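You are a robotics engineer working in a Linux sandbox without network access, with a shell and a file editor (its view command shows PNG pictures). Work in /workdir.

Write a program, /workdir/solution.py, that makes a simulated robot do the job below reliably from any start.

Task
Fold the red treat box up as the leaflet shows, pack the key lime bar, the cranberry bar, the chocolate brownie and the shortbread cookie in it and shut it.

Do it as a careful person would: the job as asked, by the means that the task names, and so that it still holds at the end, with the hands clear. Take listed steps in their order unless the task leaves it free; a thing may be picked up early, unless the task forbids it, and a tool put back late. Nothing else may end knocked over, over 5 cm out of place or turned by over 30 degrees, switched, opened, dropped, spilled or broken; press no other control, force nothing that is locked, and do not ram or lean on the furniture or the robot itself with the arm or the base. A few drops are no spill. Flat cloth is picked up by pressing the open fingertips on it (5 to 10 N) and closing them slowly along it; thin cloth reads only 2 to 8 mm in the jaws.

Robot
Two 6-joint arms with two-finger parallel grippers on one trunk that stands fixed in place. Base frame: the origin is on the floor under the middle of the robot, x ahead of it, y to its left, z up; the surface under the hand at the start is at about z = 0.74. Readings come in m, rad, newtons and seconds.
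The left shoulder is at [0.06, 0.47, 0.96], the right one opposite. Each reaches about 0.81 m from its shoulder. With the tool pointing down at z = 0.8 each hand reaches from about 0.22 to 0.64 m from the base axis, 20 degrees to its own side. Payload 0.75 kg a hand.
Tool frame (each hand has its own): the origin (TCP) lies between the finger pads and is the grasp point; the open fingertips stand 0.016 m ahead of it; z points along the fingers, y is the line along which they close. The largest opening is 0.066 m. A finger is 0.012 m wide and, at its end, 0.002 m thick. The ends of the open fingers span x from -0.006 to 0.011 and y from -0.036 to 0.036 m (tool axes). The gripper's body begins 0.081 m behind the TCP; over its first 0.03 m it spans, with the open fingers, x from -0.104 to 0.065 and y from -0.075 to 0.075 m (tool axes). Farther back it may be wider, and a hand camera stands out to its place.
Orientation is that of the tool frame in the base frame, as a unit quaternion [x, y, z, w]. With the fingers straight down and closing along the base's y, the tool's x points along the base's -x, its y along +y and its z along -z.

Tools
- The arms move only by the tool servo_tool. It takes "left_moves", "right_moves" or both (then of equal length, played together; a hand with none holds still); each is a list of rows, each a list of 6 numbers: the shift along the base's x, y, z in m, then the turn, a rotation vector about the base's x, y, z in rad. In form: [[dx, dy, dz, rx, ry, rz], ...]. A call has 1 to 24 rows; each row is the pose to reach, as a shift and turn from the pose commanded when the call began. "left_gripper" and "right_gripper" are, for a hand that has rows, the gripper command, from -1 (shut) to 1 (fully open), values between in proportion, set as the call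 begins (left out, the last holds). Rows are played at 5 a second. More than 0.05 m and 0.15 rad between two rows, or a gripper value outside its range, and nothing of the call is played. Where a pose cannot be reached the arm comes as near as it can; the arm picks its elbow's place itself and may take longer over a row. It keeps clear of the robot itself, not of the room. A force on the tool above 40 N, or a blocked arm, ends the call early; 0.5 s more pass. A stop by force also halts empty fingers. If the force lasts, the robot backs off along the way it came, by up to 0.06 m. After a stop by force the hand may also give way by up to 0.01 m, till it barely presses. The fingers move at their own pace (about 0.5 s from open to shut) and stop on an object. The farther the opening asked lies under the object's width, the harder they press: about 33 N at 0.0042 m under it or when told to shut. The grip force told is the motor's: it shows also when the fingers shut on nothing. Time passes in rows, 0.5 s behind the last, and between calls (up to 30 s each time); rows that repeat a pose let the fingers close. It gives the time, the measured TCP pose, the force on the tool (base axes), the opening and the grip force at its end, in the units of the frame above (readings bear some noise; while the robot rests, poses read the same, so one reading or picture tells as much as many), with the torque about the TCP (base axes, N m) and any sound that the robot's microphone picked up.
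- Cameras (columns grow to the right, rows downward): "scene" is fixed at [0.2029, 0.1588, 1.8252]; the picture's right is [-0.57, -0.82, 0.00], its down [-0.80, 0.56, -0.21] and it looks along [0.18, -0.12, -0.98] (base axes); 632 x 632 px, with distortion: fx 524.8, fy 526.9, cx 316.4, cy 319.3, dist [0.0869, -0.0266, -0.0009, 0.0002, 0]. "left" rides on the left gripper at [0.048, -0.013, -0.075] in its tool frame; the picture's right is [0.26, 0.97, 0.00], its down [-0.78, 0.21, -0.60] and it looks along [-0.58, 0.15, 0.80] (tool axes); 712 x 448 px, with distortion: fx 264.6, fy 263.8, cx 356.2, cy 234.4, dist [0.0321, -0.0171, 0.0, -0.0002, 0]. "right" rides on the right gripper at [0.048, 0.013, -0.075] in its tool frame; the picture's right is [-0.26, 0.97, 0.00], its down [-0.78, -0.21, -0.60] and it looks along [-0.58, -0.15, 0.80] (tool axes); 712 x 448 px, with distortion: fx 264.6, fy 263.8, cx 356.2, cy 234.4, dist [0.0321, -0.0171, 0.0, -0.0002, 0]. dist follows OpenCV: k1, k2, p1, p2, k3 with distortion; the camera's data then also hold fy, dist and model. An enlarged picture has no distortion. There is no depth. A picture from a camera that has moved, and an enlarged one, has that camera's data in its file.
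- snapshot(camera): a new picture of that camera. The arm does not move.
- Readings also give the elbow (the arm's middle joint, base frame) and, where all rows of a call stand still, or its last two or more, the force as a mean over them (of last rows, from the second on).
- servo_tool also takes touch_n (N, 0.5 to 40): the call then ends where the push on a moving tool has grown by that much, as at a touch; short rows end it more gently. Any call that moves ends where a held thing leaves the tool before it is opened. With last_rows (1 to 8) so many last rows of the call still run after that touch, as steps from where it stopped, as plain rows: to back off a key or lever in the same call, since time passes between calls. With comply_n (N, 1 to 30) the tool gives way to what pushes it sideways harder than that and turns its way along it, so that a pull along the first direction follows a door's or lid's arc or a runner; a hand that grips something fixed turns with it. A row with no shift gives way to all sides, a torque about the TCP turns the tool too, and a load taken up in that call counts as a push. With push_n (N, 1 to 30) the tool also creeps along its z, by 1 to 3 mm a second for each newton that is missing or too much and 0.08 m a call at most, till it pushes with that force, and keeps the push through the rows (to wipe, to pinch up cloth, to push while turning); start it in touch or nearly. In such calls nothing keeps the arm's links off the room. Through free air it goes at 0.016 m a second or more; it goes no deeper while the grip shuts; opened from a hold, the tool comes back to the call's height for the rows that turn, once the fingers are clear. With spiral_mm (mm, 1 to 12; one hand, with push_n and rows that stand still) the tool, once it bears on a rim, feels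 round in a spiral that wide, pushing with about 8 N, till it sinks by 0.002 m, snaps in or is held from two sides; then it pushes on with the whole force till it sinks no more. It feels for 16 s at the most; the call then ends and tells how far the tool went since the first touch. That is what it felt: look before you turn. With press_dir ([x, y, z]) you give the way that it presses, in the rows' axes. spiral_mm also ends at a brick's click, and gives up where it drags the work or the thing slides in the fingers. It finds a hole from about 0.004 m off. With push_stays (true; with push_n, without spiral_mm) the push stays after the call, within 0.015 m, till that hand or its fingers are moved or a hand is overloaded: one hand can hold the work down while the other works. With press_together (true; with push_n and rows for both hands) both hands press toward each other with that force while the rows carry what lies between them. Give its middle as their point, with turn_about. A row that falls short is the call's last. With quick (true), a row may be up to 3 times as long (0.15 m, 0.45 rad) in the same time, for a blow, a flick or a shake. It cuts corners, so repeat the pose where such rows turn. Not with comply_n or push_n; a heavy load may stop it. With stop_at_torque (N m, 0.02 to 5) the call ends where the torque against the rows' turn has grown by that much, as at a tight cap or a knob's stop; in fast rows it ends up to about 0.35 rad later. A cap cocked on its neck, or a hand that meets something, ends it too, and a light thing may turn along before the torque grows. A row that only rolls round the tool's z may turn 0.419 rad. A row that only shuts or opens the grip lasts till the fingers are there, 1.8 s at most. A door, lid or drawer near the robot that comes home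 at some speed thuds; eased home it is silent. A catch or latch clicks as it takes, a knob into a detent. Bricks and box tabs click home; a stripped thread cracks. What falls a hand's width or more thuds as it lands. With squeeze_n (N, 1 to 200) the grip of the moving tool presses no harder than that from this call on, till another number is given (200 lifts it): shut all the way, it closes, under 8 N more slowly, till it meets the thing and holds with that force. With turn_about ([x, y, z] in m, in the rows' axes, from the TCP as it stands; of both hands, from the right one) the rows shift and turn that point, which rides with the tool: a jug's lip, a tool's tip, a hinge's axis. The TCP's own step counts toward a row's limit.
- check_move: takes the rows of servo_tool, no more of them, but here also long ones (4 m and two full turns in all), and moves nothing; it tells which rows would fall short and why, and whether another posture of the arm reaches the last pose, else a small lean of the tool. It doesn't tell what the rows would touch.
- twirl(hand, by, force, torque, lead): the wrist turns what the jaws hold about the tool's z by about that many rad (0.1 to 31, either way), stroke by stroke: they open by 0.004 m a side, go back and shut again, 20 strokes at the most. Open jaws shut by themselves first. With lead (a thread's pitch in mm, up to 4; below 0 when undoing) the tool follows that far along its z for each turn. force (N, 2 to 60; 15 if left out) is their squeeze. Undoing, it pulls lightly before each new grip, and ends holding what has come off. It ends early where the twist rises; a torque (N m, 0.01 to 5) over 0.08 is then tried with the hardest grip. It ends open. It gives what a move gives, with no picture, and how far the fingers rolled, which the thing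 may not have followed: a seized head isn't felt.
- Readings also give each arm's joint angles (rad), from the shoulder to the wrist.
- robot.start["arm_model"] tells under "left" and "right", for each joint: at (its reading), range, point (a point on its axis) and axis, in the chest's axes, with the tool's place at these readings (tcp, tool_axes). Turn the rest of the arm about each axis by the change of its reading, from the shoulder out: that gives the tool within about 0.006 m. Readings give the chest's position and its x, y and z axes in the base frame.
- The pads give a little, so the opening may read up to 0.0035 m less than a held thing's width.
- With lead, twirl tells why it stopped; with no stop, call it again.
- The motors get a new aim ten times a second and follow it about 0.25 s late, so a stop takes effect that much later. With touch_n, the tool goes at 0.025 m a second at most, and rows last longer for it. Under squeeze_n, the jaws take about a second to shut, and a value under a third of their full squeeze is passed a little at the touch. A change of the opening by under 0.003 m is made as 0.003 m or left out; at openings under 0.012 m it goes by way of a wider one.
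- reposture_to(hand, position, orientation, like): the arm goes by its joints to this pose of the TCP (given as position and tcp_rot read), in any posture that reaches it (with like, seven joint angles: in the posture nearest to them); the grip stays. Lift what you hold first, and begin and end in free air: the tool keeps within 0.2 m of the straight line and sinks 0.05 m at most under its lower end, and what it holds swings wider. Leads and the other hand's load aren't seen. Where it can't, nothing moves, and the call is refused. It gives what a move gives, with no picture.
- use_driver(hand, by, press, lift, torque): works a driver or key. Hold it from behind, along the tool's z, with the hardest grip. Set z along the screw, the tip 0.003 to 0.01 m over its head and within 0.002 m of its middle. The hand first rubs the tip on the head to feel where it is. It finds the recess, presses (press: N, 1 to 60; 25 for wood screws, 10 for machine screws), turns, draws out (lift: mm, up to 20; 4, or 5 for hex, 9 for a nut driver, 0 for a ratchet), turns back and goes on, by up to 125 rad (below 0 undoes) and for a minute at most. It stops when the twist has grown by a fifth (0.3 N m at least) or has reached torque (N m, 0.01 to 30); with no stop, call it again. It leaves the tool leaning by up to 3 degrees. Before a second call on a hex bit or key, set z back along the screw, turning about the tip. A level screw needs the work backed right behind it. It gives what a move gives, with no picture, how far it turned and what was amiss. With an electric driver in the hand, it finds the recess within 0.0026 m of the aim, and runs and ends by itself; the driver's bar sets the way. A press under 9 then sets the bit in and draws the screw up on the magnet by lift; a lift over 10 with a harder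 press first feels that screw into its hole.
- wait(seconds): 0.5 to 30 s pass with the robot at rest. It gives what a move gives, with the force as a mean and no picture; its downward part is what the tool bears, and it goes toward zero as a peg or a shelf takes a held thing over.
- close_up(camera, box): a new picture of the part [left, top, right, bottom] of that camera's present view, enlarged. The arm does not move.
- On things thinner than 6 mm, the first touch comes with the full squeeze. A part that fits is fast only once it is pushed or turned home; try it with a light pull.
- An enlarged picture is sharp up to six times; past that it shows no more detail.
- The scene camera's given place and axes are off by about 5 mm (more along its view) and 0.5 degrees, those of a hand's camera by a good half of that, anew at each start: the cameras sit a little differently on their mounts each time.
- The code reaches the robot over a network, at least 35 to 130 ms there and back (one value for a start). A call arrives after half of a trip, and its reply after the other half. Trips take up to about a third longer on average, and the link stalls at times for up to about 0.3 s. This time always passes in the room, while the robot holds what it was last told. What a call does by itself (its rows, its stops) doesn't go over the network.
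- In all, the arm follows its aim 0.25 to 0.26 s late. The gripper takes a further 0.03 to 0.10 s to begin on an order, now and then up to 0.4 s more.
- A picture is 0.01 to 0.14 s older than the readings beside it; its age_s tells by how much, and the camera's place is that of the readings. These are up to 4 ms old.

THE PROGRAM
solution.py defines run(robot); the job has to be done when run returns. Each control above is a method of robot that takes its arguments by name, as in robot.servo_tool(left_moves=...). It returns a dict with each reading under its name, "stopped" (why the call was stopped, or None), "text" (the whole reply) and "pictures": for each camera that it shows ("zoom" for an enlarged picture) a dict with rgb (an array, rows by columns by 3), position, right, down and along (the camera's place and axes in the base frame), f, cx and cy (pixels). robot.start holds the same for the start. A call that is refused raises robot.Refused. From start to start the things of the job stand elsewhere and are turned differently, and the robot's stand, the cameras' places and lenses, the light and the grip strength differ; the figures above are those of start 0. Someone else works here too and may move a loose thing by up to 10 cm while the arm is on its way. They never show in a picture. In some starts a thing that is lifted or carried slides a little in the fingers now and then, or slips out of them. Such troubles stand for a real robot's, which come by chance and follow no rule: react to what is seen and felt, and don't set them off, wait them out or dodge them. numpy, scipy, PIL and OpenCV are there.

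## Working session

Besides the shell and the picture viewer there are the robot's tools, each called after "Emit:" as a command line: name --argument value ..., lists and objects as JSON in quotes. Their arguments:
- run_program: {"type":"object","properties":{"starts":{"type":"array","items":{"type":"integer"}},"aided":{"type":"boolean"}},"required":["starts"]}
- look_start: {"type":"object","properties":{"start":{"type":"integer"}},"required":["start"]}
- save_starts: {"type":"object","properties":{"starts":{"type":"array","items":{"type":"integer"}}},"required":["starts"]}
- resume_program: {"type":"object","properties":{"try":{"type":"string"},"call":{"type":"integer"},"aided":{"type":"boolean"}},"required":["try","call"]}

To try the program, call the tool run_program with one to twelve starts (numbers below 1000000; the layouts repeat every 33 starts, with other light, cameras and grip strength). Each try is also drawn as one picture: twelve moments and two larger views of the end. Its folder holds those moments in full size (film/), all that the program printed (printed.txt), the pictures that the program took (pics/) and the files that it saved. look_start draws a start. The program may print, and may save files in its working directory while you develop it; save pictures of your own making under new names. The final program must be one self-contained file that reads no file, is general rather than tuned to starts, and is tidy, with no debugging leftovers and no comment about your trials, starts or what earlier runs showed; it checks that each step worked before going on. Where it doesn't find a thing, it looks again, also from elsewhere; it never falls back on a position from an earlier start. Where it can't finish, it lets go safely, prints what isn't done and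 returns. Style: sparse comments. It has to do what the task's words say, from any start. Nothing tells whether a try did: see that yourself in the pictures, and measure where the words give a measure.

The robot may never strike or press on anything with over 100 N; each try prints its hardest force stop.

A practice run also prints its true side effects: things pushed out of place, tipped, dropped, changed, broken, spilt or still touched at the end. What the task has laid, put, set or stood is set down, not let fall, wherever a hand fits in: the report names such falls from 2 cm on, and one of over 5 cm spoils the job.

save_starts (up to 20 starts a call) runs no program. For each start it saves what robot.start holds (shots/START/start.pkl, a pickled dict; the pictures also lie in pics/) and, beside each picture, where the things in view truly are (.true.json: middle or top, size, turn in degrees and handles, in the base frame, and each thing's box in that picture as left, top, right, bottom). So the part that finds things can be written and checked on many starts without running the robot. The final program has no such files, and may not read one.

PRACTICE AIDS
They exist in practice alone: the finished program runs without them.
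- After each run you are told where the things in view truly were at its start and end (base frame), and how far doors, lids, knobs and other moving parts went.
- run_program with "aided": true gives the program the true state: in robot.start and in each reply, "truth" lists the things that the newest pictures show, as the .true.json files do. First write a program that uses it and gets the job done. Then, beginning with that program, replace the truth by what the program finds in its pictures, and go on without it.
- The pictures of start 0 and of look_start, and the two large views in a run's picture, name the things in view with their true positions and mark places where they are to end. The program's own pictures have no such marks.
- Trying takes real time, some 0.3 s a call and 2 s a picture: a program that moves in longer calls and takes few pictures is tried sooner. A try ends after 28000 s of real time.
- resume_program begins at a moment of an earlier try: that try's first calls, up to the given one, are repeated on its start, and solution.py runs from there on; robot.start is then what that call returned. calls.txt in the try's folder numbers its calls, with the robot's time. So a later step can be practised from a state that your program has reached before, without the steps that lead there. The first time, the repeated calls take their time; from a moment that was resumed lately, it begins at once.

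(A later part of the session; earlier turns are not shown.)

```bash
cd /workdir; cat lib/a_core.py
```

```text
"""Folds the red treat box, packs the four treats in it and shuts it."""
import cv2
import numpy as np
from scipy.optimize import least_squares
from scipy.spatial.transform import Rotation

UP = np.array([0.0, 0.0, 1.0])
HANDS = ("left", "right")


class Trouble(Exception):
    """A step cannot be done."""


def sin(degrees):
    return np.sin(np.radians(degrees))


def cos(degrees):
    return np.cos(np.radians(degrees))


def unit(v):
    v = np.asarray(v, float)
    return v / np.linalg.norm(v)


def cross(a, b):
    return np.array([a[1] * b[2] - a[2] * b[1], a[2] * b[0] - a[0] * b[2], a[0] * b[1] - a[1] * b[0]])


def rot(v):
    return cv2.Rodrigues(np.asarray(v, float))[0]


def rotvec(R):
    w = np.array([R[2, 1] - R[1, 2], R[0, 2] - R[2, 0], R[1, 0] - R[0, 1]]) / 2
    sine, cosine = np.linalg.norm(w), (np.trace(R) - 1) / 2
    if cosine < -0.9:
        return Rotation.from_matrix(R).as_rotvec()
    return w * (np.arctan2(sine, cosine) / sine if sine > 1e-9 else 1.0)


def orthonormal(M):
    U, _, V = np.linalg.svd(M)
    return U @ V


def frame(z, y):
    """Tool axes with the fingers along z, closing as nearly along y as can be."""
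    z = unit(z)
    y = unit(np.asarray(y, float) - z * np.dot(y, z))
    return np.column_stack([cross(y, z), y, z])


# ---------------------------------------------------------------- arms

TIP = np.array([0.004, 0.0, 0.0165])
JOINTS = [0, 1, 3, 4, 5, 6]
# Joint servos: stiffness, sag under the arm's weight, and the dead band of their friction.
STIFFNESS = np.array([120.0, 265.0, 227.0, 40.0, 120.0, 10.4])
SAG = np.array([[0, 3.46, -2.65, -0.9, -2.3, 0], [0, 2.2, 4.22, 6.2, 13.4, 0]]) / 1000
BAND = np.array([[5.8, 3.35, 10.7, 5.2, 3.3, 7.4], [0, 1.48, -0.4, 4.0, -1.5, 0]]) / 1000


class Pose:
    """Place of the fingertips' middle, the tool's axes, and the force to press with."""

    def __init__(self, p, R, force=(0, 0, 0)):
        self.p, self.R, self.force = np.array(p, float), R, np.array(force, float)

    def shifted(self, by):
        return Pose(self.p + by, self.R, self.force)

    def pressing(self, force):
        return Pose(self.p, self.R, force)

    def toward(self, other, part):
        return Pose(self.p + (other.p - self.p) * part, rot(rotvec(other.R @ self.R.T) * part) @ self.R,
                    self.force + (other.force - self.force) * part)


class Arm:
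    """Kinematics of one arm. True angles are the motors' readings plus `offsets`."""

    UPPER, CRANK, FORE, TOOL = 0.30586, 0.19611, 0.3, 0.1997

    def __init__(self, name, start):
        model = start["arm_model"][name]
        self.name = name
        self.range = np.array(model["range"])[JOINTS]
        self.shoulder = np.array(model["point"][1]) + np.round(start["chest position"], 3)
        self.sense = np.sign(model["axis"][0][2])
        self.offsets, self.shift = np.zeros(6), np.zeros(3)
        self.side, self.force = np.zeros(6), np.zeros(3)
        self.update(start)
        self.aim, self.command = self.read, self.measured
        camera, (p, R) = start["pictures"][name], self.chain(self.read)[:2]
        self.given_mount = (R.T @ (camera["position"] - p),
                            R.T @ orthonormal(np.column_stack([camera[k] for k in ("right", "down", "along")])))
        self.mount_error = np.zeros(6)

    def chain(self, q):
        """TCP place and axes, and each joint's axis and a point on it."""
        waist = rot(UP * self.sense * q[0])
        fore = waist @ rot([0, q[1] + q[2], 0])
        rolled = fore @ rot(UP * self.sense * q[3])
        R = rolled @ rot([0, q[4], 0]) @ rot(UP * self.sense * q[5])
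        elbow = self.shoulder + waist @ [np.sin(q[1] + self.CRANK), 0, np.cos(q[1] + self.CRANK)] * self.UPPER
        wrist = elbow + fore[:, 2] * self.FORE
        axes = np.array([UP * self.sense, waist[:, 1], waist[:, 1], fore[:, 2] * self.sense, rolled[:, 1],
                         R[:, 2] * self.sense])
        return wrist + R[:, 2] * self.TOOL, R, axes, np.array([self.shoulder] * 2 + [elbow] + [wrist] * 3)

    def pose(self, read):
        """True pose of the fingertips at these motor angles."""
        p, R = self.chain(read + self.offsets)[:2]
        return Pose(p + self.shift + R @ TIP, R)

    def camera(self, read):
        """True place and axes of the hand's camera at these motor angles."""
        p, R = self.chain(read + self.offsets)[:2]
        return (p + self.shift + R @ (self.given_mount[0] + self.mount_error[:3]),
                R @ rot(self.mount_error[3:]) @ self.given_mount[1])

    def calibrate(self, sightings):
        """Fits the arm's errors to sightings: motor angles, camera place, axes and their covariance."""
        prior = np.repeat([0.05, 0.015, 0.0035, 0.005], [6, 3, 3, 3])
        noise = np.diag(np.repeat([0.0005, 0.003], 3) ** 2)
        whiten = [np.linalg.inv(np.linalg.cholesky(s[3] + noise)) for s in sightings]

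        def misfits(x):
            self.offsets, self.shift, self.mount_error = x[:6], x[6:9], x[9:]
            rows = []
            for (read, p, R, _), W in zip(sightings, whiten):
                place, axes = self.camera(read)
                rows.append(W @ np.r_[place - p, rotvec(axes @ R.T)])
            return np.r_[np.ravel(rows), x / prior]

        x = least_squares(misfits, np.r_[self.offsets, self.shift, self.mount_error], x_scale=prior).x
        x = least_squares(misfits, x, x_scale=prior, loss="cauchy", f_scale=2).x
        return np.linalg.norm(misfits(x)[:-15].reshape(-1, 6), axis=1)

    def solve(self, pose, near=None):
        """Motor angles for a true pose, next to `near` or with the forearm least twisted; None if out of reach."""
        wrist = pose.p - pose.R @ (TIP + UP * self.TOOL) - self.shift - self.shoulder
        cosine = (wrist @ wrist - self.UPPER ** 2 - self.FORE ** 2) / (2 * self.UPPER * self.FORE)
        if abs(cosine) > 0.995:
            return None
        bend, heading = np.arccos(cosine), np.arctan2(wrist[1], wrist[0])
        upper = np.arctan2(np.hypot(*wrist[:2]), wrist[2]) - np.arctan2(
            self.FORE * np.sin(bend), self.UPPER + self.FORE * cosine)
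        M = rot([0, -upper - bend, 0]) @ rot(-UP * heading) @ pose.R
        options = [np.array([heading * self.sense, upper - self.CRANK, bend + self.CRANK,
                             np.arctan2(s * M[1, 2], s * M[0, 2]) * self.sense, s * np.arccos(min(M[2, 2], 1.0)),
                             np.arctan2(s * M[2, 1], -s * M[2, 0]) * self.sense]) - self.offsets for s in (1, -1)]
        options = [q for q in options if np.all(q > self.range[:, 0] + 0.05) and np.all(q < self.range[:, 1] - 0.05)
                   and (near is None or abs(q - near).max() < 0.9)]
        return min(options, key=lambda q: abs(q[3]) + 0.3 * abs(q[5]), default=None)

    def goal(self):
        return self.pose(self.aim).pressing(self.force)

    def actual(self):
        return self.pose(self.read)

    def weight(self, q):
        """Torque of the arm's own weight on each joint."""
        p, R, axes, points = self.chain(q)
        masses = ((1, (points[1] + points[2]) / 2, 0.8), (2, (points[2] + points[4]) / 2, 0.75),
                  (5, p - R @ [0.01, 0, 0.11], 0.8))
        torque = np.zeros(6)
        for last, centre, mass in masses:
            torque[:last + 1] += (np.cross(axes, centre - points) @ UP)[:last + 1] * -9.81 * mass
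        return torque

    def lead(self, q, side, force):
        """The TCP pose to command so that the soft joints come to rest at q, pressing with force."""
        weight = self.weight(q)
        p, R, axes, points = self.chain(q)
        load = np.cross(axes, p + R @ TIP - points) @ force
        aim = q - SAG[0] - SAG[1] * weight + side * (BAND[0] + BAND[1] * abs(weight)) + load / STIFFNESS
        return self.chain(np.clip(aim, self.range[:, 0] + 0.005, self.range[:, 1] - 0.005))[:2]

    def head_for(self, q, force):
        self.side = np.clip(self.side + (q - self.aim) / 0.002, -1, 1)
        self.aim, self.force, self.command = q, force, self.lead(q, self.side, force)
        return self.command

    def push(self):
        """The force that the fingertips put on things, judged from how far the joints lag."""
        p, R, axes, points = self.chain(self.read)
        levers, weights = np.cross(axes, p + R @ TIP - points), 1 / (STIFFNESS * BAND[0])
        return self.force + np.linalg.lstsq(levers * weights[:, None], (self.aim - self.read) * STIFFNESS * weights)[0]

    def update(self, reply):
        self.opening = reply[self.name + "_gripper_width"]
        self.felt = np.array(reply[self.name + "_force"])
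        self.measured = (np.array(reply[self.name + "_position"]),
                         Rotation.from_quat(reply[self.name + "_tcp_rot"]).as_matrix())
        coarse = np.array(reply[self.name + "_joint angles"])[JOINTS]
        # The position reads finer than the angles do.
        p, _, axes, points = self.chain(coarse)
        self.read = coarse + np.linalg.pinv(np.cross(axes, p - points).T, 1e-3) @ (self.measured[0] - p)


class Body:
    """Moves both arms along true poses, making up for sag and friction."""

    def __init__(self, robot):
        self.robot = robot
        self.arms = {hand: Arm(hand, robot.start) for hand in HANDS}
        self.take(robot.start)

    def __getitem__(self, hand):
        return self.arms[hand]

    def take(self, reply):
        self.reply = reply
        for arm in self.arms.values():
            arm.update(reply)

    def anchor(self, hand, q):
        """Goes to q by the joints, after which the commanded pose is known exactly."""
        arm = self[hand]
        arm.side, arm.force = np.where(abs(q - arm.read) > 0.02, np.sign(q - arm.read), arm.side), np.zeros(3)
        p, R = arm.lead(q, arm.side, arm.force)
        self.take(self.robot.reposture_to(hand=hand, position=p.tolist(), like=np.insert(q, 2, 0).tolist(),
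                                          orientation=Rotation.from_matrix(R).as_quat().tolist()))
        arm.aim, arm.command = q, (p, R)

    def trace(self, hand, legs, start=None):
        """Rows (angles, force) for straight legs, each a Pose or (Pose, metres a row)."""
        arm = self[hand]
        q, force = (arm.aim, arm.force) if start is None else start
        here, rows = arm.pose(q).pressing(force), []
        for leg in legs:
            to, step = leg if isinstance(leg, tuple) else (leg, 0.035)
            count = max(1, int(np.ceil(max(np.linalg.norm(to.p - here.p) / step,
                                           np.linalg.norm(rotvec(to.R @ here.R.T)) / min(0.12, step * 15),
                                           np.linalg.norm(to.force - here.force) / 6) - 0.01)))
            for i in range(1, count + 1):
                pose = here.toward(to, i / count)
                q = arm.solve(pose, q)
                if q is None:
                    raise Trouble(f"the {hand} hand cannot reach {np.round(pose.p, 3)}")
                rows.append((q, pose.force))
            here = to
        return rows

    def swing(self, hand, q, start=None):
        """Rows that go to q straight in joint space."""
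        arm = self[hand]
        first = arm.aim if start is None else start
        poses = [arm.pose(first + (q - first) * part) for part in np.linspace(0, 1, 9)]
        count = int(np.ceil(8 * max(max(np.linalg.norm(b.p - a.p) / 0.04, np.linalg.norm(rotvec(b.R @ a.R.T)) / 0.125)
                                    for a, b in zip(poses, poses[1:]))))
        count = max(count, int(abs(q - first).max() / 0.25) + 1)
        return [(first + (q - first) * i / count, np.zeros(3)) for i in range(1, count + 1)]

    def open(self, hand, opening):
        if abs(self[hand].opening - opening) > 0.002:
            self.play({}, {hand: opening}, squeeze_n=200)

    def grip(self, hand, opening, force):
        self.play({hand: [(self[hand].aim, self[hand].force)] * 5}, {hand: opening}, slips=True, squeeze_n=force)

    def move(self, grip=None, **legs):
        return self.play({hand: self.trace(hand, way) for hand, way in legs.items()}, grip)

    def play(self, rows, grip=None, slips=False, **options):
        """Plays rows of one or both arms; the shorter list waits at its end."""
        rows = dict(rows)
        for hand in grip or {}:
            options[hand + "_gripper"] = float(np.clip(grip[hand] / 0.033 - 1, -1, 1))
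            rows.setdefault(hand, [(self[hand].aim, self[hand].force)])
        commands, origins = [], {hand: self[hand].command for hand in rows}
        for i in range(max(len(way) for way in rows.values())):
            ends = {hand: (self[hand].command, self[hand].head_for(*way[min(i, len(way) - 1)]))
                    for hand, way in rows.items()}
            count = 1 + int(max(max(np.linalg.norm(b[0] - a[0]) / 0.049, np.linalg.norm(rotvec(b[1] @ a[1].T)) / 0.145)
                                for a, b in ends.values()))
            commands += [{hand: (a[0] + (b[0] - a[0]) * part, rot(rotvec(b[1] @ a[1].T) * part) @ a[1])
                          for hand, (a, b) in ends.items()} for part in np.arange(1, count + 1) / count]
        for first in range(0, len(commands), 24):
            batch = commands[first:first + 24]
            moves = {hand + "_moves": [np.r_[row[hand][0] - p, rotvec(row[hand][1] @ R.T)].tolist() for row in batch]
                     for hand, (p, R) in origins.items()}
            origins = batch[-1]
            self.take(self.robot.servo_tool(**moves, **options))
            options = {}
            if self.reply["stopped"]:
                for arm in self.arms.values():
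                    arm.aim, arm.command, arm.force = arm.read, arm.measured, np.zeros(3)
                if slips and "left the tool" in self.reply["stopped"]:
                    break
                raise Trouble(self.reply["stopped"])
        return self.reply

    def wait(self, seconds):
        self.take(self.robot.wait(seconds=seconds))

    def look(self, camera, box=None):
        if box is None:
            return self.robot.snapshot(camera=camera)["pictures"][camera]
        return self.robot.close_up(camera=camera, box=[int(v) for v in box])["pictures"]["zoom"]
```

```bash
cd /workdir; cat lib/b_see.py
```

```text
# ---------------------------------------------------------------- the box and its pictures

TABLE, CARD = 0.74, 0.003
SIDES = {1: "near", -1: "far"}


def panel_table():
    """Name: parent, outward direction and distance of the crease, and outline on the flat blank (mm)."""
    def whole(half):
        return half + [(-x, y) for x, y in half[::-1]]

    panels = {
        "floor": (None, (0, 0), 0, whole([(86.5, -81.5), (86.5, 81.5)])),
        "front": ("floor", (0, -1), 81.5, whole([(86.5, -81.5), (86.5, -129.6)])),
        "top": ("front", (0, -1), 129.6, whole([(83.5, -129.6), (83.1, -136.4)])),
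        "inner": ("top", (0, -1), 136.4, whole([(83.1, -136.4), (80.3, -181.3), (65.8, -181.3), (62.4, -184.4),
                                               (32.4, -184.4), (29.3, -181.3)])),
        "back": ("floor", (0, 1), 81.5, whole([(86.1, 81.5), (86.1, 129.5)])),
        "lid": ("back", (0, 1), 129.5, whole([(82.6, 129.5), (82.6, 282.7)])),
        "flap": ("lid", (0, 1), 282.7, whole([(76.6, 282.7), (64.8, 321.3)]))}
    for s, side in SIDES.items():
        for name, parent, way, crease, outline in (
                ("side", "floor", (s, 0), 86.5, [(86.5, -78.1), (133.7, -78.1), (133.7, 78.1), (86.5, 78.1)]),
                ("front ear", side + " side", (0, -1), 78.1,
                 [(89.5, -78.1), (131.7, -78.1), (131.7, -117.5), (121.6, -137.1), (89.5, -137.1)]),
                ("back ear", side + " side", (0, 1), 78.1,
                 [(89.5, 78.1), (131.9, 78.1), (131.9, 112.3), (121.7, 132.7), (89.5, 132.7)]),
                ("wing", "lid", (s, 0), 81.9, [(82.6, 135.6), (89.5, 137.3), (97, 142), (105.6, 151.3), (113.5, 163.3),
                                               (121.3, 179), (121.3, 259), (82.6, 275.3)])):
            panels[f"{side} {name}"] = (parent, way, crease, [(s * x, y) for x, y in outline])
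    return {name: (parent, np.array([*way, 0.0]), crease / 1000, np.array(outline) / 1000)
            for name, (parent, way, crease, outline) in panels.items()}


PANELS = panel_table()
NAMES = list(PANELS)


def label_map():
    labels = np.full((2400, 1200), -1, np.int16)
    for i, (_, _, _, outline) in enumerate(PANELS.values()):
        cv2.fillPoly(labels, [np.round((outline + [0.15, 0.25]) * 4000).astype(np.int32)], i)
    return labels


def edge_samples():
    """Points on the panels' edges, the edges' directions, and the panels' numbers."""
    rows = []
    for i, (_, _, _, outline) in enumerate(PANELS.values()):
        for a, b in zip(outline, np.roll(outline, 1, 0)):
            length = np.linalg.norm(b - a)
            for part in np.arange(0.003, length - 0.0025, 0.004) / length:
                rows += [[*(a + (b - a) * part), z, *unit(b - a), 0, i] for z in (0, CARD)]
    rows = np.array(rows)
    return rows[:, :3], rows[:, 3:6], rows[:, 6].astype(int)


LABELS = label_map()
EDGE_POINTS, EDGE_WAYS, EDGE_PANELS = edge_samples()


class Box:
    """Place of the floor's middle, its axes (x to the near side, y to the lid) and the creases' angles."""

    def __init__(self, p, R, angles=None):
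        self.p, self.R, self.angles = np.array(p, float), R, dict.fromkeys(NAMES, 0.0) | (angles or {})

    @property
    def yaw(self):
        return np.arctan2(self.R[1, 0], self.R[0, 0]) % (2 * np.pi)

    def at(self, x, y, z=0):
        return self.p + self.R @ [x, y, z] / 1000

    def way(self, x, y, z=0):
        return self.R @ np.array([x, y, z], float)

    def local(self, p):
        return (p - self.p) @ self.R * 1000

    def folded(self, angles):
        return Box(self.p, self.R, self.angles | angles)

    def frames(self):
        """For each panel: its turn and shift from the flat blank, and its crease's axis and a point on it."""
        frames = {"floor": (self.R, self.p, None, None)}
        for name, (parent, way, crease, _) in list(PANELS.items())[1:]:
            R, t = frames[parent][:2]
            axis, pivot = cross(way, UP), way * crease + UP * CARD / 2
            turn = rot(axis * np.radians(self.angles[name]))
            frames[name] = (R @ turn, t + R @ (pivot - turn @ pivot), R @ axis, t + R @ pivot)
        return frames

    def hits(self, origin, rays):
        """For each ray, the number of the first panel that it meets (or -1), and how many ray lengths away."""
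        first, reach = np.full(len(rays), -1), np.full(len(rays), np.inf)
        for i, (R, t, _, _) in enumerate(self.frames().values()):
            start, ways = (origin - t) @ R, rays @ R
            for z in (0, CARD / 2, CARD):
                s = (z - start[2]) / (ways[:, 2] + 1e-12)
                cell = np.clip(np.round((start[:2] + s[:, None] * ways[:, :2] + [0.15, 0.25]) * 4000), 0, [1199, 2399])
                met = (LABELS[cell[:, 1].astype(int), cell[:, 0].astype(int)] == i) & (s > 0) & (s < reach)
                first[met], reach[met] = i, s[met]
        return first, reach


def redness(rgb):
    """About 0.75 on the red card, and about 0.1 on wood and on all that is grey."""
    logs = np.log(rgb + 6.0)
    return logs[..., 0] - 1.5 * logs[..., 1] + 0.5 * logs[..., 2]


class View:
    """A picture and its camera."""

    def __init__(self, picture):
        self.picture = picture
        self.R = orthonormal(np.column_stack([picture[k] for k in ("right", "down", "along")]))
        self.p = np.array(picture["position"], float)
        self.rgb = cv2.GaussianBlur(picture["rgb"].astype(np.float32), (0, 0), 0.8)

    def project(self, points):
        """Pixels of points; far outside the picture for those behind the camera."""
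        local, lens = (np.asarray(points) - self.p) @ self.R, self.picture
        x, y = np.moveaxis(local[..., :2] / np.maximum(local[..., 2:], 1e-4), -1, 0)
        k1, k2, p1, p2 = lens.get("dist", [0] * 4)[:4]
        r2 = np.minimum(x * x + y * y, 2.8 if lens["f"] < 400 else 1.2)
        gain = 1 + k1 * r2 + k2 * r2 * r2
        x, y = x * gain + 2 * p1 * x * y + p2 * (r2 + 2 * x * x), y * gain + p1 * (r2 + 2 * y * y) + 2 * p2 * x * y
        pixels = np.stack([lens["f"] * x + lens["cx"], lens.get("fy", lens["f"]) * y + lens["cy"]], -1)
        return np.where(local[..., 2:] > 0.01, np.clip(pixels, -9999, 9999), -9999)

    def shows(self, pixels, margin=3):
        return np.all((pixels > margin) & (pixels < np.array(self.rgb.shape[1::-1]) - margin - 1), -1)

    def colours(self, pixels):
        return cv2.remap(self.rgb, *np.moveaxis(pixels.astype(np.float32), -1, 0), cv2.INTER_LINEAR)

    def outline_misfit(self, box, reach):
        """Points of the box's silhouette with their outward normals, panels, pixels a metre,
        and how many pixels farther out the picture shows the edge (nan where it shows none)."""
        frames = list(box.frames().values())
        R, t = (np.array([f[k] for f in frames])[EDGE_PANELS] for k in (0, 1))
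        points, ways = np.einsum("nij,nj->ni", R, EDGE_POINTS) + t, np.einsum("nij,nj->ni", R, EDGE_WAYS)
        keep = self.shows(self.project(points))
        points, ways, panels = points[keep], ways[keep], EDGE_PANELS[keep]
        rays = points - self.p
        normals = np.cross(rays, ways)
        normals /= np.linalg.norm(normals, axis=1)[:, None] + 1e-12
        wide = np.maximum(np.linalg.norm(rays, axis=1)[:, None] * 4 / self.picture["f"], 0.004)
        free = box.hits(self.p, np.vstack([rays + normals * by for by in (0.0005, wide, -0.0005, -wide)]))[0] < 0
        free = free.reshape(2, 2, -1).all(1)
        keep = free[0] != free[1]
        points, ways, panels, normals = (a[keep] for a in (points, ways, panels, normals * (free[0] * 2 - 1)[:, None]))
        if not len(points):
            return points, normals, panels, np.zeros(0), np.zeros(0)
        pixels = self.project(points)
        across = (self.project(points + ways * 1e-4) - pixels)[:, ::-1] * [-1, 1]
        across /= np.linalg.norm(across, axis=1)[:, None] + 1e-12
        gains = ((self.project(points + normals * 1e-4) - pixels) * across).sum(1) * 1e4
        across, gains = across * np.sign(gains)[:, None], abs(gains)
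        steps = np.arange(-reach - 3, reach + 3.1, 0.5)
        line = pixels[:, None] + steps[:, None] * across[:, None]
        colours = self.colours(line)
        red, signal = redness(colours), colours[..., 0] - 1.35 * colours[..., 1]
        warm = np.log((colours[..., 0] + 6) / (colours[..., 2] + 6)) > 0.25
        backed = warm | (colours.mean(-1) > 90)
        valid = (red[:, :-12] > 0.45) & (red[:, 12:] < 0.4) & (backed & self.shows(line))[:, 12:]
        score = np.where(valid, signal[:, 4:-8] - signal[:, 8:-4], 0) * np.exp(-0.5 * (steps[6:-6] / reach) ** 2)
        best, rows = score.argmax(1), np.arange(len(points))
        near = best[:, None] + 6 + np.arange(-4, 5)
        slopes = np.maximum(signal[rows[:, None], near - 1] - signal[rows[:, None], near + 1], 0) ** 2 + 1e-9
        misfit = (slopes * steps[near]).sum(1) / slopes.sum(1)
        return points, normals, panels, gains, np.where(score[rows, best] > 4, misfit, np.nan)


def robust_step(J, misfit, prior, behind, scale):
    """Least squares that heeds outliers less and less; gives the step, its information and the inliers."""
    step = np.zeros(len(prior))
    for width in scale * np.array([3, 2, 1.4, 1, 1, 1]):
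        weights = 1 / (1 + ((misfit - J @ step) / width) ** 2) ** 2 / scale ** 2
        information = J.T @ (J * weights[:, None]) + np.diag(prior ** -2.0)
        step = np.linalg.solve(information, J.T @ (weights * misfit) + behind / prior ** 2)
    return step, information, abs(misfit - J @ step) < 1.5 * scale


def fit_view(view, box, reaches=(36, 28, 20, 12, 6, 4, 3, 3)):
    """Moves the view's camera till the box's outline fits. Gives the fit's information and its inliers."""
    information, inliers = np.zeros((6, 6)), np.zeros(0)
    for reach in reaches:
        points, normals, _, gains, misfit = view.outline_misfit(box, reach)
        found = np.isfinite(misfit)
        J = -np.hstack([normals, np.cross(points - view.p, normals)])[found] * gains[found, None]
        step, information, inliers = robust_step(J, misfit[found], np.repeat([0.004, 0.03], 3), 0, max(0.6, reach / 5))
        view.p, view.R = view.p + step[:3], rot(step[3:]) @ view.R
    return information, int(inliers.sum())


def top_view(view, z, xs, ys):
    """The picture as seen from straight above on the plane z, and where that is within the picture."""
    pixels = view.project(np.stack(np.broadcast_arrays(xs[:, None], ys[None, :], z), -1))
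    return view.colours(pixels), view.shows(pixels)


def find_blank(views):
    """The flat blank that best matches the red in these views, and the share of it that was seen."""
    cell, span = 0.005, 68
    xs, ys = np.arange(-0.1, 1.0, cell), np.arange(-0.7, 0.8, cell)
    votes = np.zeros((len(xs), len(ys)), np.float32)
    for view in views:
        colours, seen = top_view(view, TABLE + CARD, xs, ys)
        wood = np.log((colours[..., 0] + 6) / (colours[..., 2] + 6)) > 0.4
        votes += np.where(redness(colours) > 0.42, 1, -1.0 * wood) * seen
    votes = np.clip(votes, -1, 1)
    offsets = np.stack(np.meshgrid(*[np.arange(-span, span + 1) * cell] * 2, indexing="ij"), -1)
    best = (-np.inf, None)
    for yaw in np.radians(np.arange(90, 270, 2)):
        R = rot(UP * yaw)
        cells = np.clip((offsets @ R[:2, :2] + [0.15, 0.25]) * 4000, 0, [1199, 2399]).astype(int)
        shape = (LABELS[cells[..., 1], cells[..., 0]] >= 0).astype(np.float32)
        rim = cv2.dilate(shape, np.ones((7, 7))) - shape
        scores = cv2.matchTemplate(votes, shape, cv2.TM_CCORR) - cv2.matchTemplate(np.maximum(votes, 0), rim, cv2.TM_CCORR)
        i, j = np.unravel_index(scores.argmax(), scores.shape)
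        if scores[i, j] / shape.sum() > best[0]:
            best = (scores[i, j] / shape.sum(), Box([xs[i + span], ys[j + span], TABLE], R))
    return best[1], best[0]


def fit_box(views, box, creases=(), shift=0.01, turn=0.08, bend=15, reaches=(16, 10, 6, 4, 3, 3)):
    """The box moved on the table, and with these creases bent, so that its outline fits the views.
    Also gives the spread of x, y, yaw and the angles, and the number of inliers."""
    prior, moved = np.array([shift, shift, turn] + [bend] * len(creases), float), np.zeros(3 + len(creases))
    for reach in reaches:
        frames, rows, misfits = box.frames(), [], []
        for view in views:
            points, normals, panels, gains, misfit = view.outline_misfit(box, reach)
            columns = [normals[:, 0], normals[:, 1], np.cross(points - box.p, normals)[:, 2]]
            for name in creases:
                axis, pivot = frames[name][2:]
                columns.append(np.cross(points - pivot, normals) @ axis * np.radians(carried(name)[panels]))
            found = np.isfinite(misfit)
            rows.append((np.array(columns) * gains).T[found])
            misfits.append(misfit[found])
        step, information, inliers = robust_step(np.vstack(rows), np.concatenate(misfits), prior, -moved,
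                                                 max(1.0, reach / 4))
        moved += step
        box = Box(box.p + [*step[:2], 0], rot(UP * step[2]) @ box.R,
                  box.angles | {name: box.angles[name] + by for name, by in zip(creases, step[3:])})
    return box, np.sqrt(np.diag(np.linalg.inv(information))), int(inliers.sum())


def carried(crease):
    """For each panel, 1 if it moves with this crease."""
    def hangs_on(name):
        return name is not None and (name == crease or hangs_on(PANELS[name][0]))

    return np.array([float(hangs_on(name)) for name in NAMES])
```

```bash
cd /workdir; cat lib/c_cal.py
```

```text
# ---------------------------------------------------------------- the job

def leaning(arm, p, tilt, aside=0, roll=0):
    """Tool axes at p, tilted away from the shoulder and to the left, then rolled (degrees)."""
    out = unit((p - arm.shoulder) * [1, 1, 0])
    left = cross(UP, out)
    z = unit(out * np.tan(np.radians(tilt)) + left * np.tan(np.radians(aside)) - UP)
    return rot(-z * np.radians(roll)) @ frame(z, left)


def touching(p, axes, force=(0, 0, 0)):
    """The pose at which the lower corner of slanted fingertips is as high as p."""
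    return Pose(p + UP * 0.0045 * abs(axes[2, 0]), axes, force)


class Job:
    def __init__(self, robot):
        self.body = Body(robot)
        self.scene = View(robot.start["pictures"]["scene"])
        self.scene_turn, self.scene_shift = np.eye(3), np.zeros(3)
        self.box = None

    def view(self, camera, part=None):
        """A new picture, with its camera where it truly is."""
        view = View(self.body.look(camera, part))
        if camera == "scene":
            view.p, view.R = view.p + self.scene_shift, self.scene_turn @ view.R
        else:
            arm = self.body[camera]
            view.p, view.R = arm.camera(arm.read)
        return view

    def rest_angles(self, hand):
        arm = self.body[hand]
        p = np.array([0.33, 0.38 if hand == "left" else -0.38, 0.98])
        return arm.solve(Pose(p, leaning(arm, p, 0, roll=0)))

    def survey(self):
        for hand in HANDS[::-1]:
            self.body.anchor(hand, self.rest_angles(hand))
        self.scene = self.view("scene")
        box, share = find_blank([self.scene])
        if share < 0.5:
            raise Trouble("the flat box was not found")
        self.box = fit_box([self.scene], box, reaches=(6, 4, 3, 3))[0]
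        view = self.locate(reaches=(8, 5, 3, 3))[0]
        p, R = view.p, view.R
        fit_view(view, self.box, (5, 3, 3, 3))
        self.scene_shift, self.scene_turn = view.p - p, view.R @ R.T

    def calibrate(self, hand):
        """Finds the arm's errors from pictures of the flat box."""
        arm, sightings = self.body[hand], []
        turn = 1 if hand == "left" else -1
        for along, height, tilt, aside, roll in (
                (60, 0.2, 0, 0, 0), (60, 0.12, 25, 20, -40), (20, 0.16, 15, -25, -85), (40, 0.1, 35, 0, -15),
                (0, 0.13, 20, 25, 45), (30, 0.17, 10, 0, 90), (60, 0.1, 0, -20, 30), (0, 0.2, 30, 0, 140),
                (-30, 0.09, 30, 0, 0)):
            target = self.box.at(0, 40 - turn * along)
            for extra in range(0, 30, 5):
                R = leaning(arm, target, tilt + extra, turn * aside, turn * roll)
                sight = R @ unit([-0.2, 0, 1])
                p = target + sight * height / sight[2]
                q = arm.solve(Pose(np.minimum(p, [0.46, 1, 2]), R))
                if q is not None and abs(q[4]) > 0.25:
                    break
            else:
                continue
            self.body.anchor(hand, q)
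            view = self.view(hand)
            information, count = fit_view(view, self.box, (36, 28, 20, 12, 6, 4, 3, 3)[min(len(sightings), 2):])
            if count > 60:
                sightings.append((arm.read, view.p, view.R, np.linalg.inv(information)))
                misfits = arm.calibrate(sightings)
        self.rest(hand)

    def locate(self, **options):
        """Finds the box anew in the scene camera's picture."""
        corners = self.scene.project([self.box.at(x, y) for x in (-170, 170) for y in (-220, 350)])
        view = self.view("scene", np.clip(np.r_[corners.min(0), corners.max(0)], 0, 631))
        self.box, spread, count = fit_box([view], self.box, **options)
        return view, spread, count

    def tool(self, lean_x, lean_y, camera):
        """Tool axes with the fingers slanted along the box's x and y (degrees), the hand camera on that side."""
        fingers = self.box.way(*np.tan(np.radians([lean_x, lean_y])), -1)
        return frame(fingers, cross(fingers, self.box.way(*camera)))

    def approach(self, hand, pose, opening, height=0.05):
        """Brings the hand over the pose, with its fingers this far apart."""
        q = self.body[hand].solve(pose.shifted(UP * height))
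        if q is None:
            raise Trouble(f"the {hand} hand cannot reach {np.round(pose.p, 3)}")
        self.body.open(hand, opening)
        self.body.anchor(hand, q)

    def press(self, force, **poses):
        self.body.move(**{hand: [pose.shifted(UP * 0.008), (pose, 0.004), pose.pressing(-UP * force)]
                          for hand, pose in poses.items()})

    def lift(self, *hands, height=0.07):
        """Eases off where the hands are, and raises them."""
        spots = {hand: Pose(self.body[hand].actual().p, self.body[hand].goal().R) for hand in hands}
        self.body.move(**{hand: [here, (here.shifted(UP * 0.008), 0.004), here.shifted(UP * height)]
                          for hand, here in spots.items()})

    def rest(self, *hands):
        for hand in hands:
            self.body.anchor(hand, self.rest_angles(hand))

    def drag_box(self, goal):
        """Slides the box to its goal under both hands' fingertips."""
        spots = {"left": (self.box.at(0, -105, 2), self.tool(-15, 15, (0, -1))),
                 "right": (self.box.at(0, 150, 2), self.tool(-15, -25, (0, 1)))}
        spots = {hand: touching(*spot) for hand, spot in spots.items()}
        for hand, pose in spots.items():
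            self.approach(hand, pose, 0)
        self.press(9, **spots)
        turn, rows = rotvec(goal.R @ self.box.R.T), {hand: [] for hand in HANDS}
        count = 2 + int((np.linalg.norm(goal.p - self.box.p) + 0.15 * np.linalg.norm(turn)) / 0.007)
        for hand, pose in spots.items():
            points = [self.box.p + (goal.p - self.box.p) * part + rot(turn * part) @ (pose.p - self.box.p)
                      for part in np.linspace(0, 1, count + 1)]
            rows[hand] = [Pose(b, pose.R, unit(b - a + UP * 1e-5) * 3.5 - UP * 9) for a, b in zip(points, points[1:])]
        self.body.move(**rows)
        self.lift(*HANDS)
        self.rest(*HANDS)
        self.box = Box(goal.p, goal.R, self.box.angles)
        self.locate(reaches=(40, 24, 12, 6, 4, 3, 3), shift=0.03)

    def hold(self, hand, x, y, force, lean=35, camera=None):
        """Pins the box to the table with shut fingers."""
        way = 1 if hand == "left" else -1
        pose = touching(self.box.at(x, y, 1.5), self.tool(0, way * lean, camera or (0, -way)))
        self.approach(hand, pose, 0, 0.07)
        self.press(force, **{hand: pose})

    def prise(self, hand, crease, axes, span=0.059, tilt=23):
        """Gives a flat flap a first set: one fingertip pins the card behind the crease, the other squeezes the
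        flap's edge, and the hand tilts about the first. Tells whether the edge came along."""
        arm = self.body[hand]

        def astride(inner, degrees, opening, force=(0, 0, 0)):
            turn = crease.turn(degrees)
            return Pose(inner + turn @ crease.out * opening / 2, turn @ axes, force)

        start = astride(crease.at(crease.width - span, -0.0005), -2.5, span + 0.007)
        self.approach(hand, start, span + 0.007)
        self.press(20, **{hand: start})
        self.body.play({hand: [(arm.aim, arm.force)] * 4}, {hand: span - 0.014}, squeeze_n=11)
        opening, here = arm.opening, arm.actual()
        inner = here.p - crease.out * opening / 2
        inner[2] = TABLE + 0.002
        force = -crease.out * 3 - UP * 21
        self.body.move(**{hand: [(astride(inner, a, opening - 0.002, force), 0.006) for a in np.linspace(0, tilt, 4)]})
        self.body.wait(2)
        held = arm.opening > span - 0.012
        SAY('prise', self, hand, crease, opening)
        self.body.move(**{hand: [(astride(inner, a, opening - 0.001, -UP * 18), 0.008) for a in (tilt * 0.7, tilt * 0.4)]})
        self.body.open(hand, span + 0.007)
        self.lift(hand)
        self.rest(hand)
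        return held

    def hook(self, hand, crease, axes, gap=11):
        """Sets one open finger under a prised flap's edge. Gives the finger's pose for each angle of the flap."""
        upright = np.degrees(np.arctan2(-axes[2, 2], -axes[:, 2] @ crease.out))
        outer = axes[:, 1] * np.sign(axes[:, 1] @ crease.out) * 0.033

        def pose(angle, pull=0, squeeze=0, depth=0.009):
            radial, onward = crease.turn(angle) @ crease.out, crease.turn(angle) @ UP
            edge = crease.at(0, -CARD / 2) + radial * crease.width - onward * CARD / 2
            tip = edge - crease.turn(max(angle, upright)) @ crease.out * depth
            return touching(tip - outer, axes, onward * pull - radial * squeeze)

        start = pose(gap).shifted(crease.out * 0.008)
        self.approach(hand, start, 0.066, 0.07)
        self.body.move(**{hand: [start.shifted(UP * 0.015), (start, 0.005), (pose(gap, 0, 3), 0.004)]})
        SAY('hooked', self, hand, crease)
        return pose

    def overfold(self, hand, crease, axes, angle):
        """Lays a prised flap over to this angle, keeps it there till the crease has set, and lets it back."""
        arm, pose, pull = self.body[hand], self.hook(hand, crease, axes), crease.torque / (crease.width - 0.005)
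        self.body.move(**{hand: [(pose(a, pull * min(a / 40, 1), np.interp(a, [40, 80], [4, 0])), 0.008)
                                 for a in np.linspace(18, angle - 6, 18)]})
        onward, force = crease.turn(angle) @ UP, pull
        for _ in range(7):
            lag = (pose(angle).p - arm.actual().p) @ onward + 0.0015
            if lag < 0.001 or force > 19:
                break
            force += min(lag * 700, 4)
            self.body.move(**{hand: [pose(angle - 3, force)]})
        self.body.wait(7)
        SAY('dwelt', self, hand, crease, f'{force:.0f}N lag {lag*1000:.1f}')
        self.body.move(**{hand: [(pose(a, pull * max(a - 95, 0) / 70), 0.012) for a in np.linspace(angle, angle / 2, 8)[1:]]})
        self.lift(hand)

    def fold_ear(self, hand, side, end, angle=138):
        """Sweeps an ear in far past square, pushing low down so that its side wall stays upright."""
        axes, opening = self.tool(min(side * (10 + 5 * end), 0), -end * 40, (0, end)), 0.044
        outward = axes[:, 1] * np.sign(axes[:, 1] @ self.box.way(side, 0))

        def pose(degrees, push=0):
            onward = self.box.way(-side * cos(degrees), -end * sin(degrees))
            spot = self.box.at(side * (87 - 42 * sin(degrees)), end * (78 + 42 * cos(degrees)), 14)
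            tip = spot - onward * (bulge(axes, outward, onward, 0.031) + CARD / 2)
            return Pose(tip - outward * opening / 2, axes, onward * push)

        name = f"{SIDES[side]} {'front' if end < 0 else 'back'} ear"
        start = pose(-45).shifted(outward * 0.008)
        self.approach(hand, start, opening, 0.07)
        self.body.move(**{hand: [start.shifted(UP * 0.015), (start, 0.008),
                                 *[(pose(a, 1.5), 0.009) for a in np.linspace(-38, angle, 16)]]})
        self.body.wait(6)
        SAY('ear', self, hand, name, ang(self, SIDES[side] + ' side'))
        self.body.move(**{hand: [(pose(a), 0.012) for a in np.linspace(angle, 55, 8)[1:]]})
        self.lift(hand)

    def on_inner_wall(self, front, top, inner, down):
        """Box y and z (mm) of the inner wall's face, this far down from its crease, and the way into that face."""
        a, b, c = np.cumsum([front, top, inner])
        return (np.array([-81.5 - 48.1 * cos(a) - 6.8 * cos(b) - down * cos(c) - 2 * sin(c),
                          1.5 + 48.1 * sin(a) + 6.8 * sin(b) + down * sin(c) - 2 * cos(c)]), np.array([sin(c), cos(c)]))

    def astride_front(self, spot, finger, lean, opening=66, force=(0, 0)):
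        """The pose with the outer (-1) or the inner (1) fingertip at this box y and z."""
        y, z = np.array(spot) - finger * opening / 2 * np.array([cos(lean), sin(lean)])
        return Pose(self.box.at(0, y, z), self.tool(0, lean, (1, 0)), self.box.way(0, *force))

    def raise_front(self):
        """Stands the front wall up against the ears, and creases its top strip down over them."""
        def pushing(front, top, inner, down, push):
            spot, into = self.on_inner_wall(front, top, inner, down)
            return self.astride_front(spot, -1, 30, force=into * push), 0.008

        pose = self.hook("left", Crease(self.box, "front", 0, 0.0998), self.tool(0, 30, (1, 0)), gap=5)
        self.body.move(left=[(pose(a, np.interp(a, [0, 20, 90], [0, 2.5, 3]), np.interp(a, [20, 50], [2, 0]),
                                   np.interp(a, [10, 40], [0.009, 0.014])), 0.012) for a in np.linspace(9, 90, 17)])
        SHOW(self, 'up')
        self.body.move(left=[pushing(91, top, 3, down, push) for top, down, push in ((15, 26, 6), (35, 20, 9), (55, 18, 10))])
        SHOW(self, 'top55')
        self.body.move(left=[pushing(91, top, inner, 19, 11) for top, inner in ((75, 4), (95, 6), (97, 18))])
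        SHOW(self, 'top97')
        self.body.wait(5)
        SHOW(self, 'dwelt')
        self.body.move(left=[pushing(front, top, 5, 24, 0) for front, top in ((88, 80), (75, 65), (55, 52), (45, 45))])
        self.lift("left", height=0.04)
        SHOW(self, 'free')

    def roll_front(self):
        """One finger rolls the inner wall down over the ears while the other backs the front wall, till they pinch."""
        def pushing(front, top, inner, down, push):
            spot, into = self.on_inner_wall(front, top, inner, down)
            return self.astride_front(spot, 1, 5, force=into * push), 0.008

        start = pushing(42, 50, 5, 28, 0)[0]
        self.approach("left", start, 0.066, 0.04)
        self.body.move(left=[start, *[pushing(*step) for step in (
            (65, 62, 5, 30, 2), (85, 70, 8, 32, 4), (91, 90, 10, 34, 6), (91, 94, 25, 37, 6), (91, 94, 38, 39, 6))]])
        SHOW(self, 'rolled')
        for inner in (38, 50, 62):
            spot, into = self.on_inner_wall(90, 94, inner, 39)
            opening = spot[0] + 83
            rows = self.body.trace("left", [(self.astride_front(spot, 1, 5, opening, (0, into[1] * 5)), 0.006)])
            self.body.play({"left": rows}, {"left": opening / 1000}, slips=True)
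            SHOW(self, f'pinch {inner} {opening:.1f}')
        rows = self.body.trace("left", [(self.astride_front((-83, 13), -1, 5, 9), 0.002)])
        self.body.play({"left": rows}, {"left": 0}, slips=True, squeeze_n=200)
        SHOW(self, 'shut')
        self.body.wait(2)
        SHOW(self, 'shut')

    def seat_tabs(self):
        """Rocks the pinching hand, so that its inner finger draws the inner wall down till the tabs click."""
        for lean in (0, -5, -10, -14):
            rows = self.body.trace("left", [(self.astride_front((-83, 13), -1, lean, 9, (0, -4)), 0.002)])
            self.body.play({"left": rows}, slips=True)
            SHOW(self, f'lean {lean}')

    def behind_lid(self, back, lid, out, push=0, forward=0, lean=52):
        """The pose of the right fingertips on the lid's outside, this far (mm) from its crease."""
        both = back + lid
        spot = self.box.at(0, 81.5 + 48 * cos(back) + out * cos(both) + 2 * sin(both),
                           1.5 + 48 * sin(back) + out * sin(both) - 2 * cos(both))
        into, axes = self.box.way(0, -sin(both), cos(both)), self.tool(0, -lean, (0, 1))
        return Pose(spot - into * 0.0045 * abs(axes[:, 0] @ into), axes, into * push + self.box.way(0, -forward))

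    def lift_lid(self):
        """Takes the lid by a wing and lifts it, so that the back wall's crease sets."""
        def pose(degrees, pull=0):
            spot = self.box.at(82, 81.5 + 135 * cos(degrees) - 22 * sin(degrees), 135 * sin(degrees) + 22 * cos(degrees))
            return Pose(spot, self.tool(-5, np.interp(degrees, [0, 60], [-18, -2]), (0, -1)),
                        self.box.way(0, -sin(degrees), cos(degrees)) * pull)

        self.approach("right", pose(0), 0.03, 0.06)
        self.body.move(right=[(pose(0), 0.012)])
        self.body.grip("right", 0, 10)
        SHOW2(self, 'gripped')
        self.body.move(right=[(pose(a, 2), 0.012) for a in np.linspace(5, 58, 11)])
        self.body.wait(3)
        SHOW2(self, 'lifted')
        self.body.move(right=[(pose(a), 0.015) for a in np.linspace(52, 32, 5)])
        self.body.open("right", 0.03)
        self.lift("right", height=0.09)
        SHOW2(self, 'let go')

    def raise_back(self):
        start = self.behind_lid(18, 0, 135)
        self.approach("right", start.shifted(self.box.way(0, 0.05)), 0, 0.06)
        self.body.move(right=[start.shifted(self.box.way(0, 0.05)), start,
                              *[(self.behind_lid(a, 5, np.interp(a, [60, 90], [135, 100]), 1.5), 0.018) for a in np.linspace(25, 93, 12)]])
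        self.body.wait(5)
        SHOW2(self, 'raised')
        self.body.move(right=[(self.behind_lid(a, 0, np.interp(a, [60, 90], [135, 100])), 0.025) for a in np.linspace(85, 40, 6)])
        SHOW2(self, 'back')

    def on_flap(self, gape, flap, push=0, close=0):
        """The pose of the left fingertips on the flap, with the lid this far from shut; push is toward the hinge."""
        slope, along, shut = flap - gape, self.box.way(0, cos(gape), -sin(gape)), self.box.way(0, -sin(gape), -cos(gape))
        spot = self.box.at(0, 81.5 - 153.2 * cos(gape) - 19 * cos(slope) - 2 * sin(slope),
                           49.5 + 153.2 * sin(gape) - 19 * sin(slope) + 2 * cos(slope))
        return Pose(spot, self.tool(0, 45, (1, 0)), along * push + shut * close)

    def swing_lid(self):
        """Brings the lid forward, while the other hand pins the front wall."""
        pin = Pose(self.box.at(0, -73, 52), self.tool(0, 45, (1, 0)))
        self.approach("left", pin, 0, 0.05)
        self.press(14, left=pin)
        self.body.move(right=[*[(self.behind_lid(a, 5, np.interp(a, [60, 90], [135, 100]), 1.5), 0.018)
                                for a in np.linspace(45, 91, 8)],
                              *[(self.behind_lid(91, a, 100, 2.5, 1), 0.014) for a in (18, 30, 42, 54)]])
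        SHOW2(self, 'swung')
        self.body.move(left=[pin, pin.shifted(self.box.way(0, -0.04, 0.035))])

    def tuck_flap(self):
        """One hand backs the box while the other bends the flap in and lowers it behind the front wall."""
        left, right = self.body["left"], self.body["right"]
        first = self.on_flap(37, 65)
        self.body.move(left=[first.shifted(self.box.way(0, -0.045, 0.025)), first.shifted(self.box.way(0, -0.006, 0.012)),
                             (first, 0.005), (self.on_flap(33, 70, 1, 1.2), 0.005)])
        SHOW2(self, 'over', 'left')
        stop = Pose(self.box.at(0, 87.5, 41), right.goal().R)
        self.body.move(right=[self.behind_lid(88, 35, 100), stop.shifted(self.box.way(0, 0.02, 0.05)),
                              stop.shifted(self.box.way(0, 0.012)), (stop, 0.004)])
        SHOW2(self, 'stop')
        stop = stop.shifted(self.box.way(0, -0.002))

        def squeeze(steps):
            self.body.move(left=[(self.on_flap(gape, flap, push, 0.8), 0.1) for gape, flap, push in steps],
                           right=[(stop.pressing(self.box.way(0, -push * cos(gape))), 0.1) for gape, _, push in steps])

        squeeze([(32 - i, 72 + 4 * i, 2 + 0.75 * i) for i in range(9)])
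        push = 8
        for _ in range(5):
            SHOW2(self, 'bent', 'left')
            span = np.linalg.norm(left.actual().p - right.actual().p - self.box.way(0, -0.0045, 0.0085))
            print('span', span, loc(self, 'right'))
            if span < 0.1515:
                break
            push += min((span - 0.15) * 500, 2)
            squeeze([(24, 104, push)])
        squeeze([(gape, 104, push) for gape in np.linspace(22, 10, 7)])
        SHOW2(self, 'in', 'left')
        squeeze([(10, 98, push / 2), (10, 88, 0), (10, 60, 0)])
        SHOW2(self, 'eased', 'left')
        home = Pose(self.box.at(0, -55, 50), left.goal().R)
        self.body.move(left=[home.shifted(self.box.way(0, -0.035, 0.045)), home.shifted(UP * 0.035),
                             (home.pressing(-UP * 8), 0.005)])
        self.body.wait(5)
        SHOW2(self, 'home', 'left')
        self.body.move(right=[stop.shifted(self.box.way(0, 0.02, 0.01))])
        self.lift(*HANDS)


def bulge(axes, outward, way, rise):
    """How far the finger on the outward side stands out that way from its tip, up to this height over it."""
    back, sense = np.linspace(0, 0.05, 26)[:, None], np.sign(axes[:, 1] @ outward)
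    corners = np.vstack([([x, y * sense, 0] + back * [wider, thicker * sense, -1]) @ axes.T
                         for x, wider in ((-0.0045, -0.39), (0.0045, 0.21)) for y, thicker in ((0, 0.07), (0.002, 0.41))])
    return (corners[corners[:, 2] < rise] @ way).max()


class Crease:
    """A crease of a panel that lies on the table, at one place along it."""

    def __init__(self, box, name, along, width=None):
        _, way, distance, outline = PANELS[name]
        self.name, self.out, self.width = name, box.R @ way, width or (outline @ way[:2]).max() - distance
        self.torque = 1.4 * np.ptp(outline @ abs(cross(way, UP))[:2])
        self.origin = box.p + self.out * distance + box.R @ abs(cross(way, UP)) * along / 1000 + UP * CARD

    def at(self, out, up):
        return self.origin + self.out * out + UP * up

    def turn(self, degrees):
        return rot(cross(self.out, UP) * np.radians(degrees))
```

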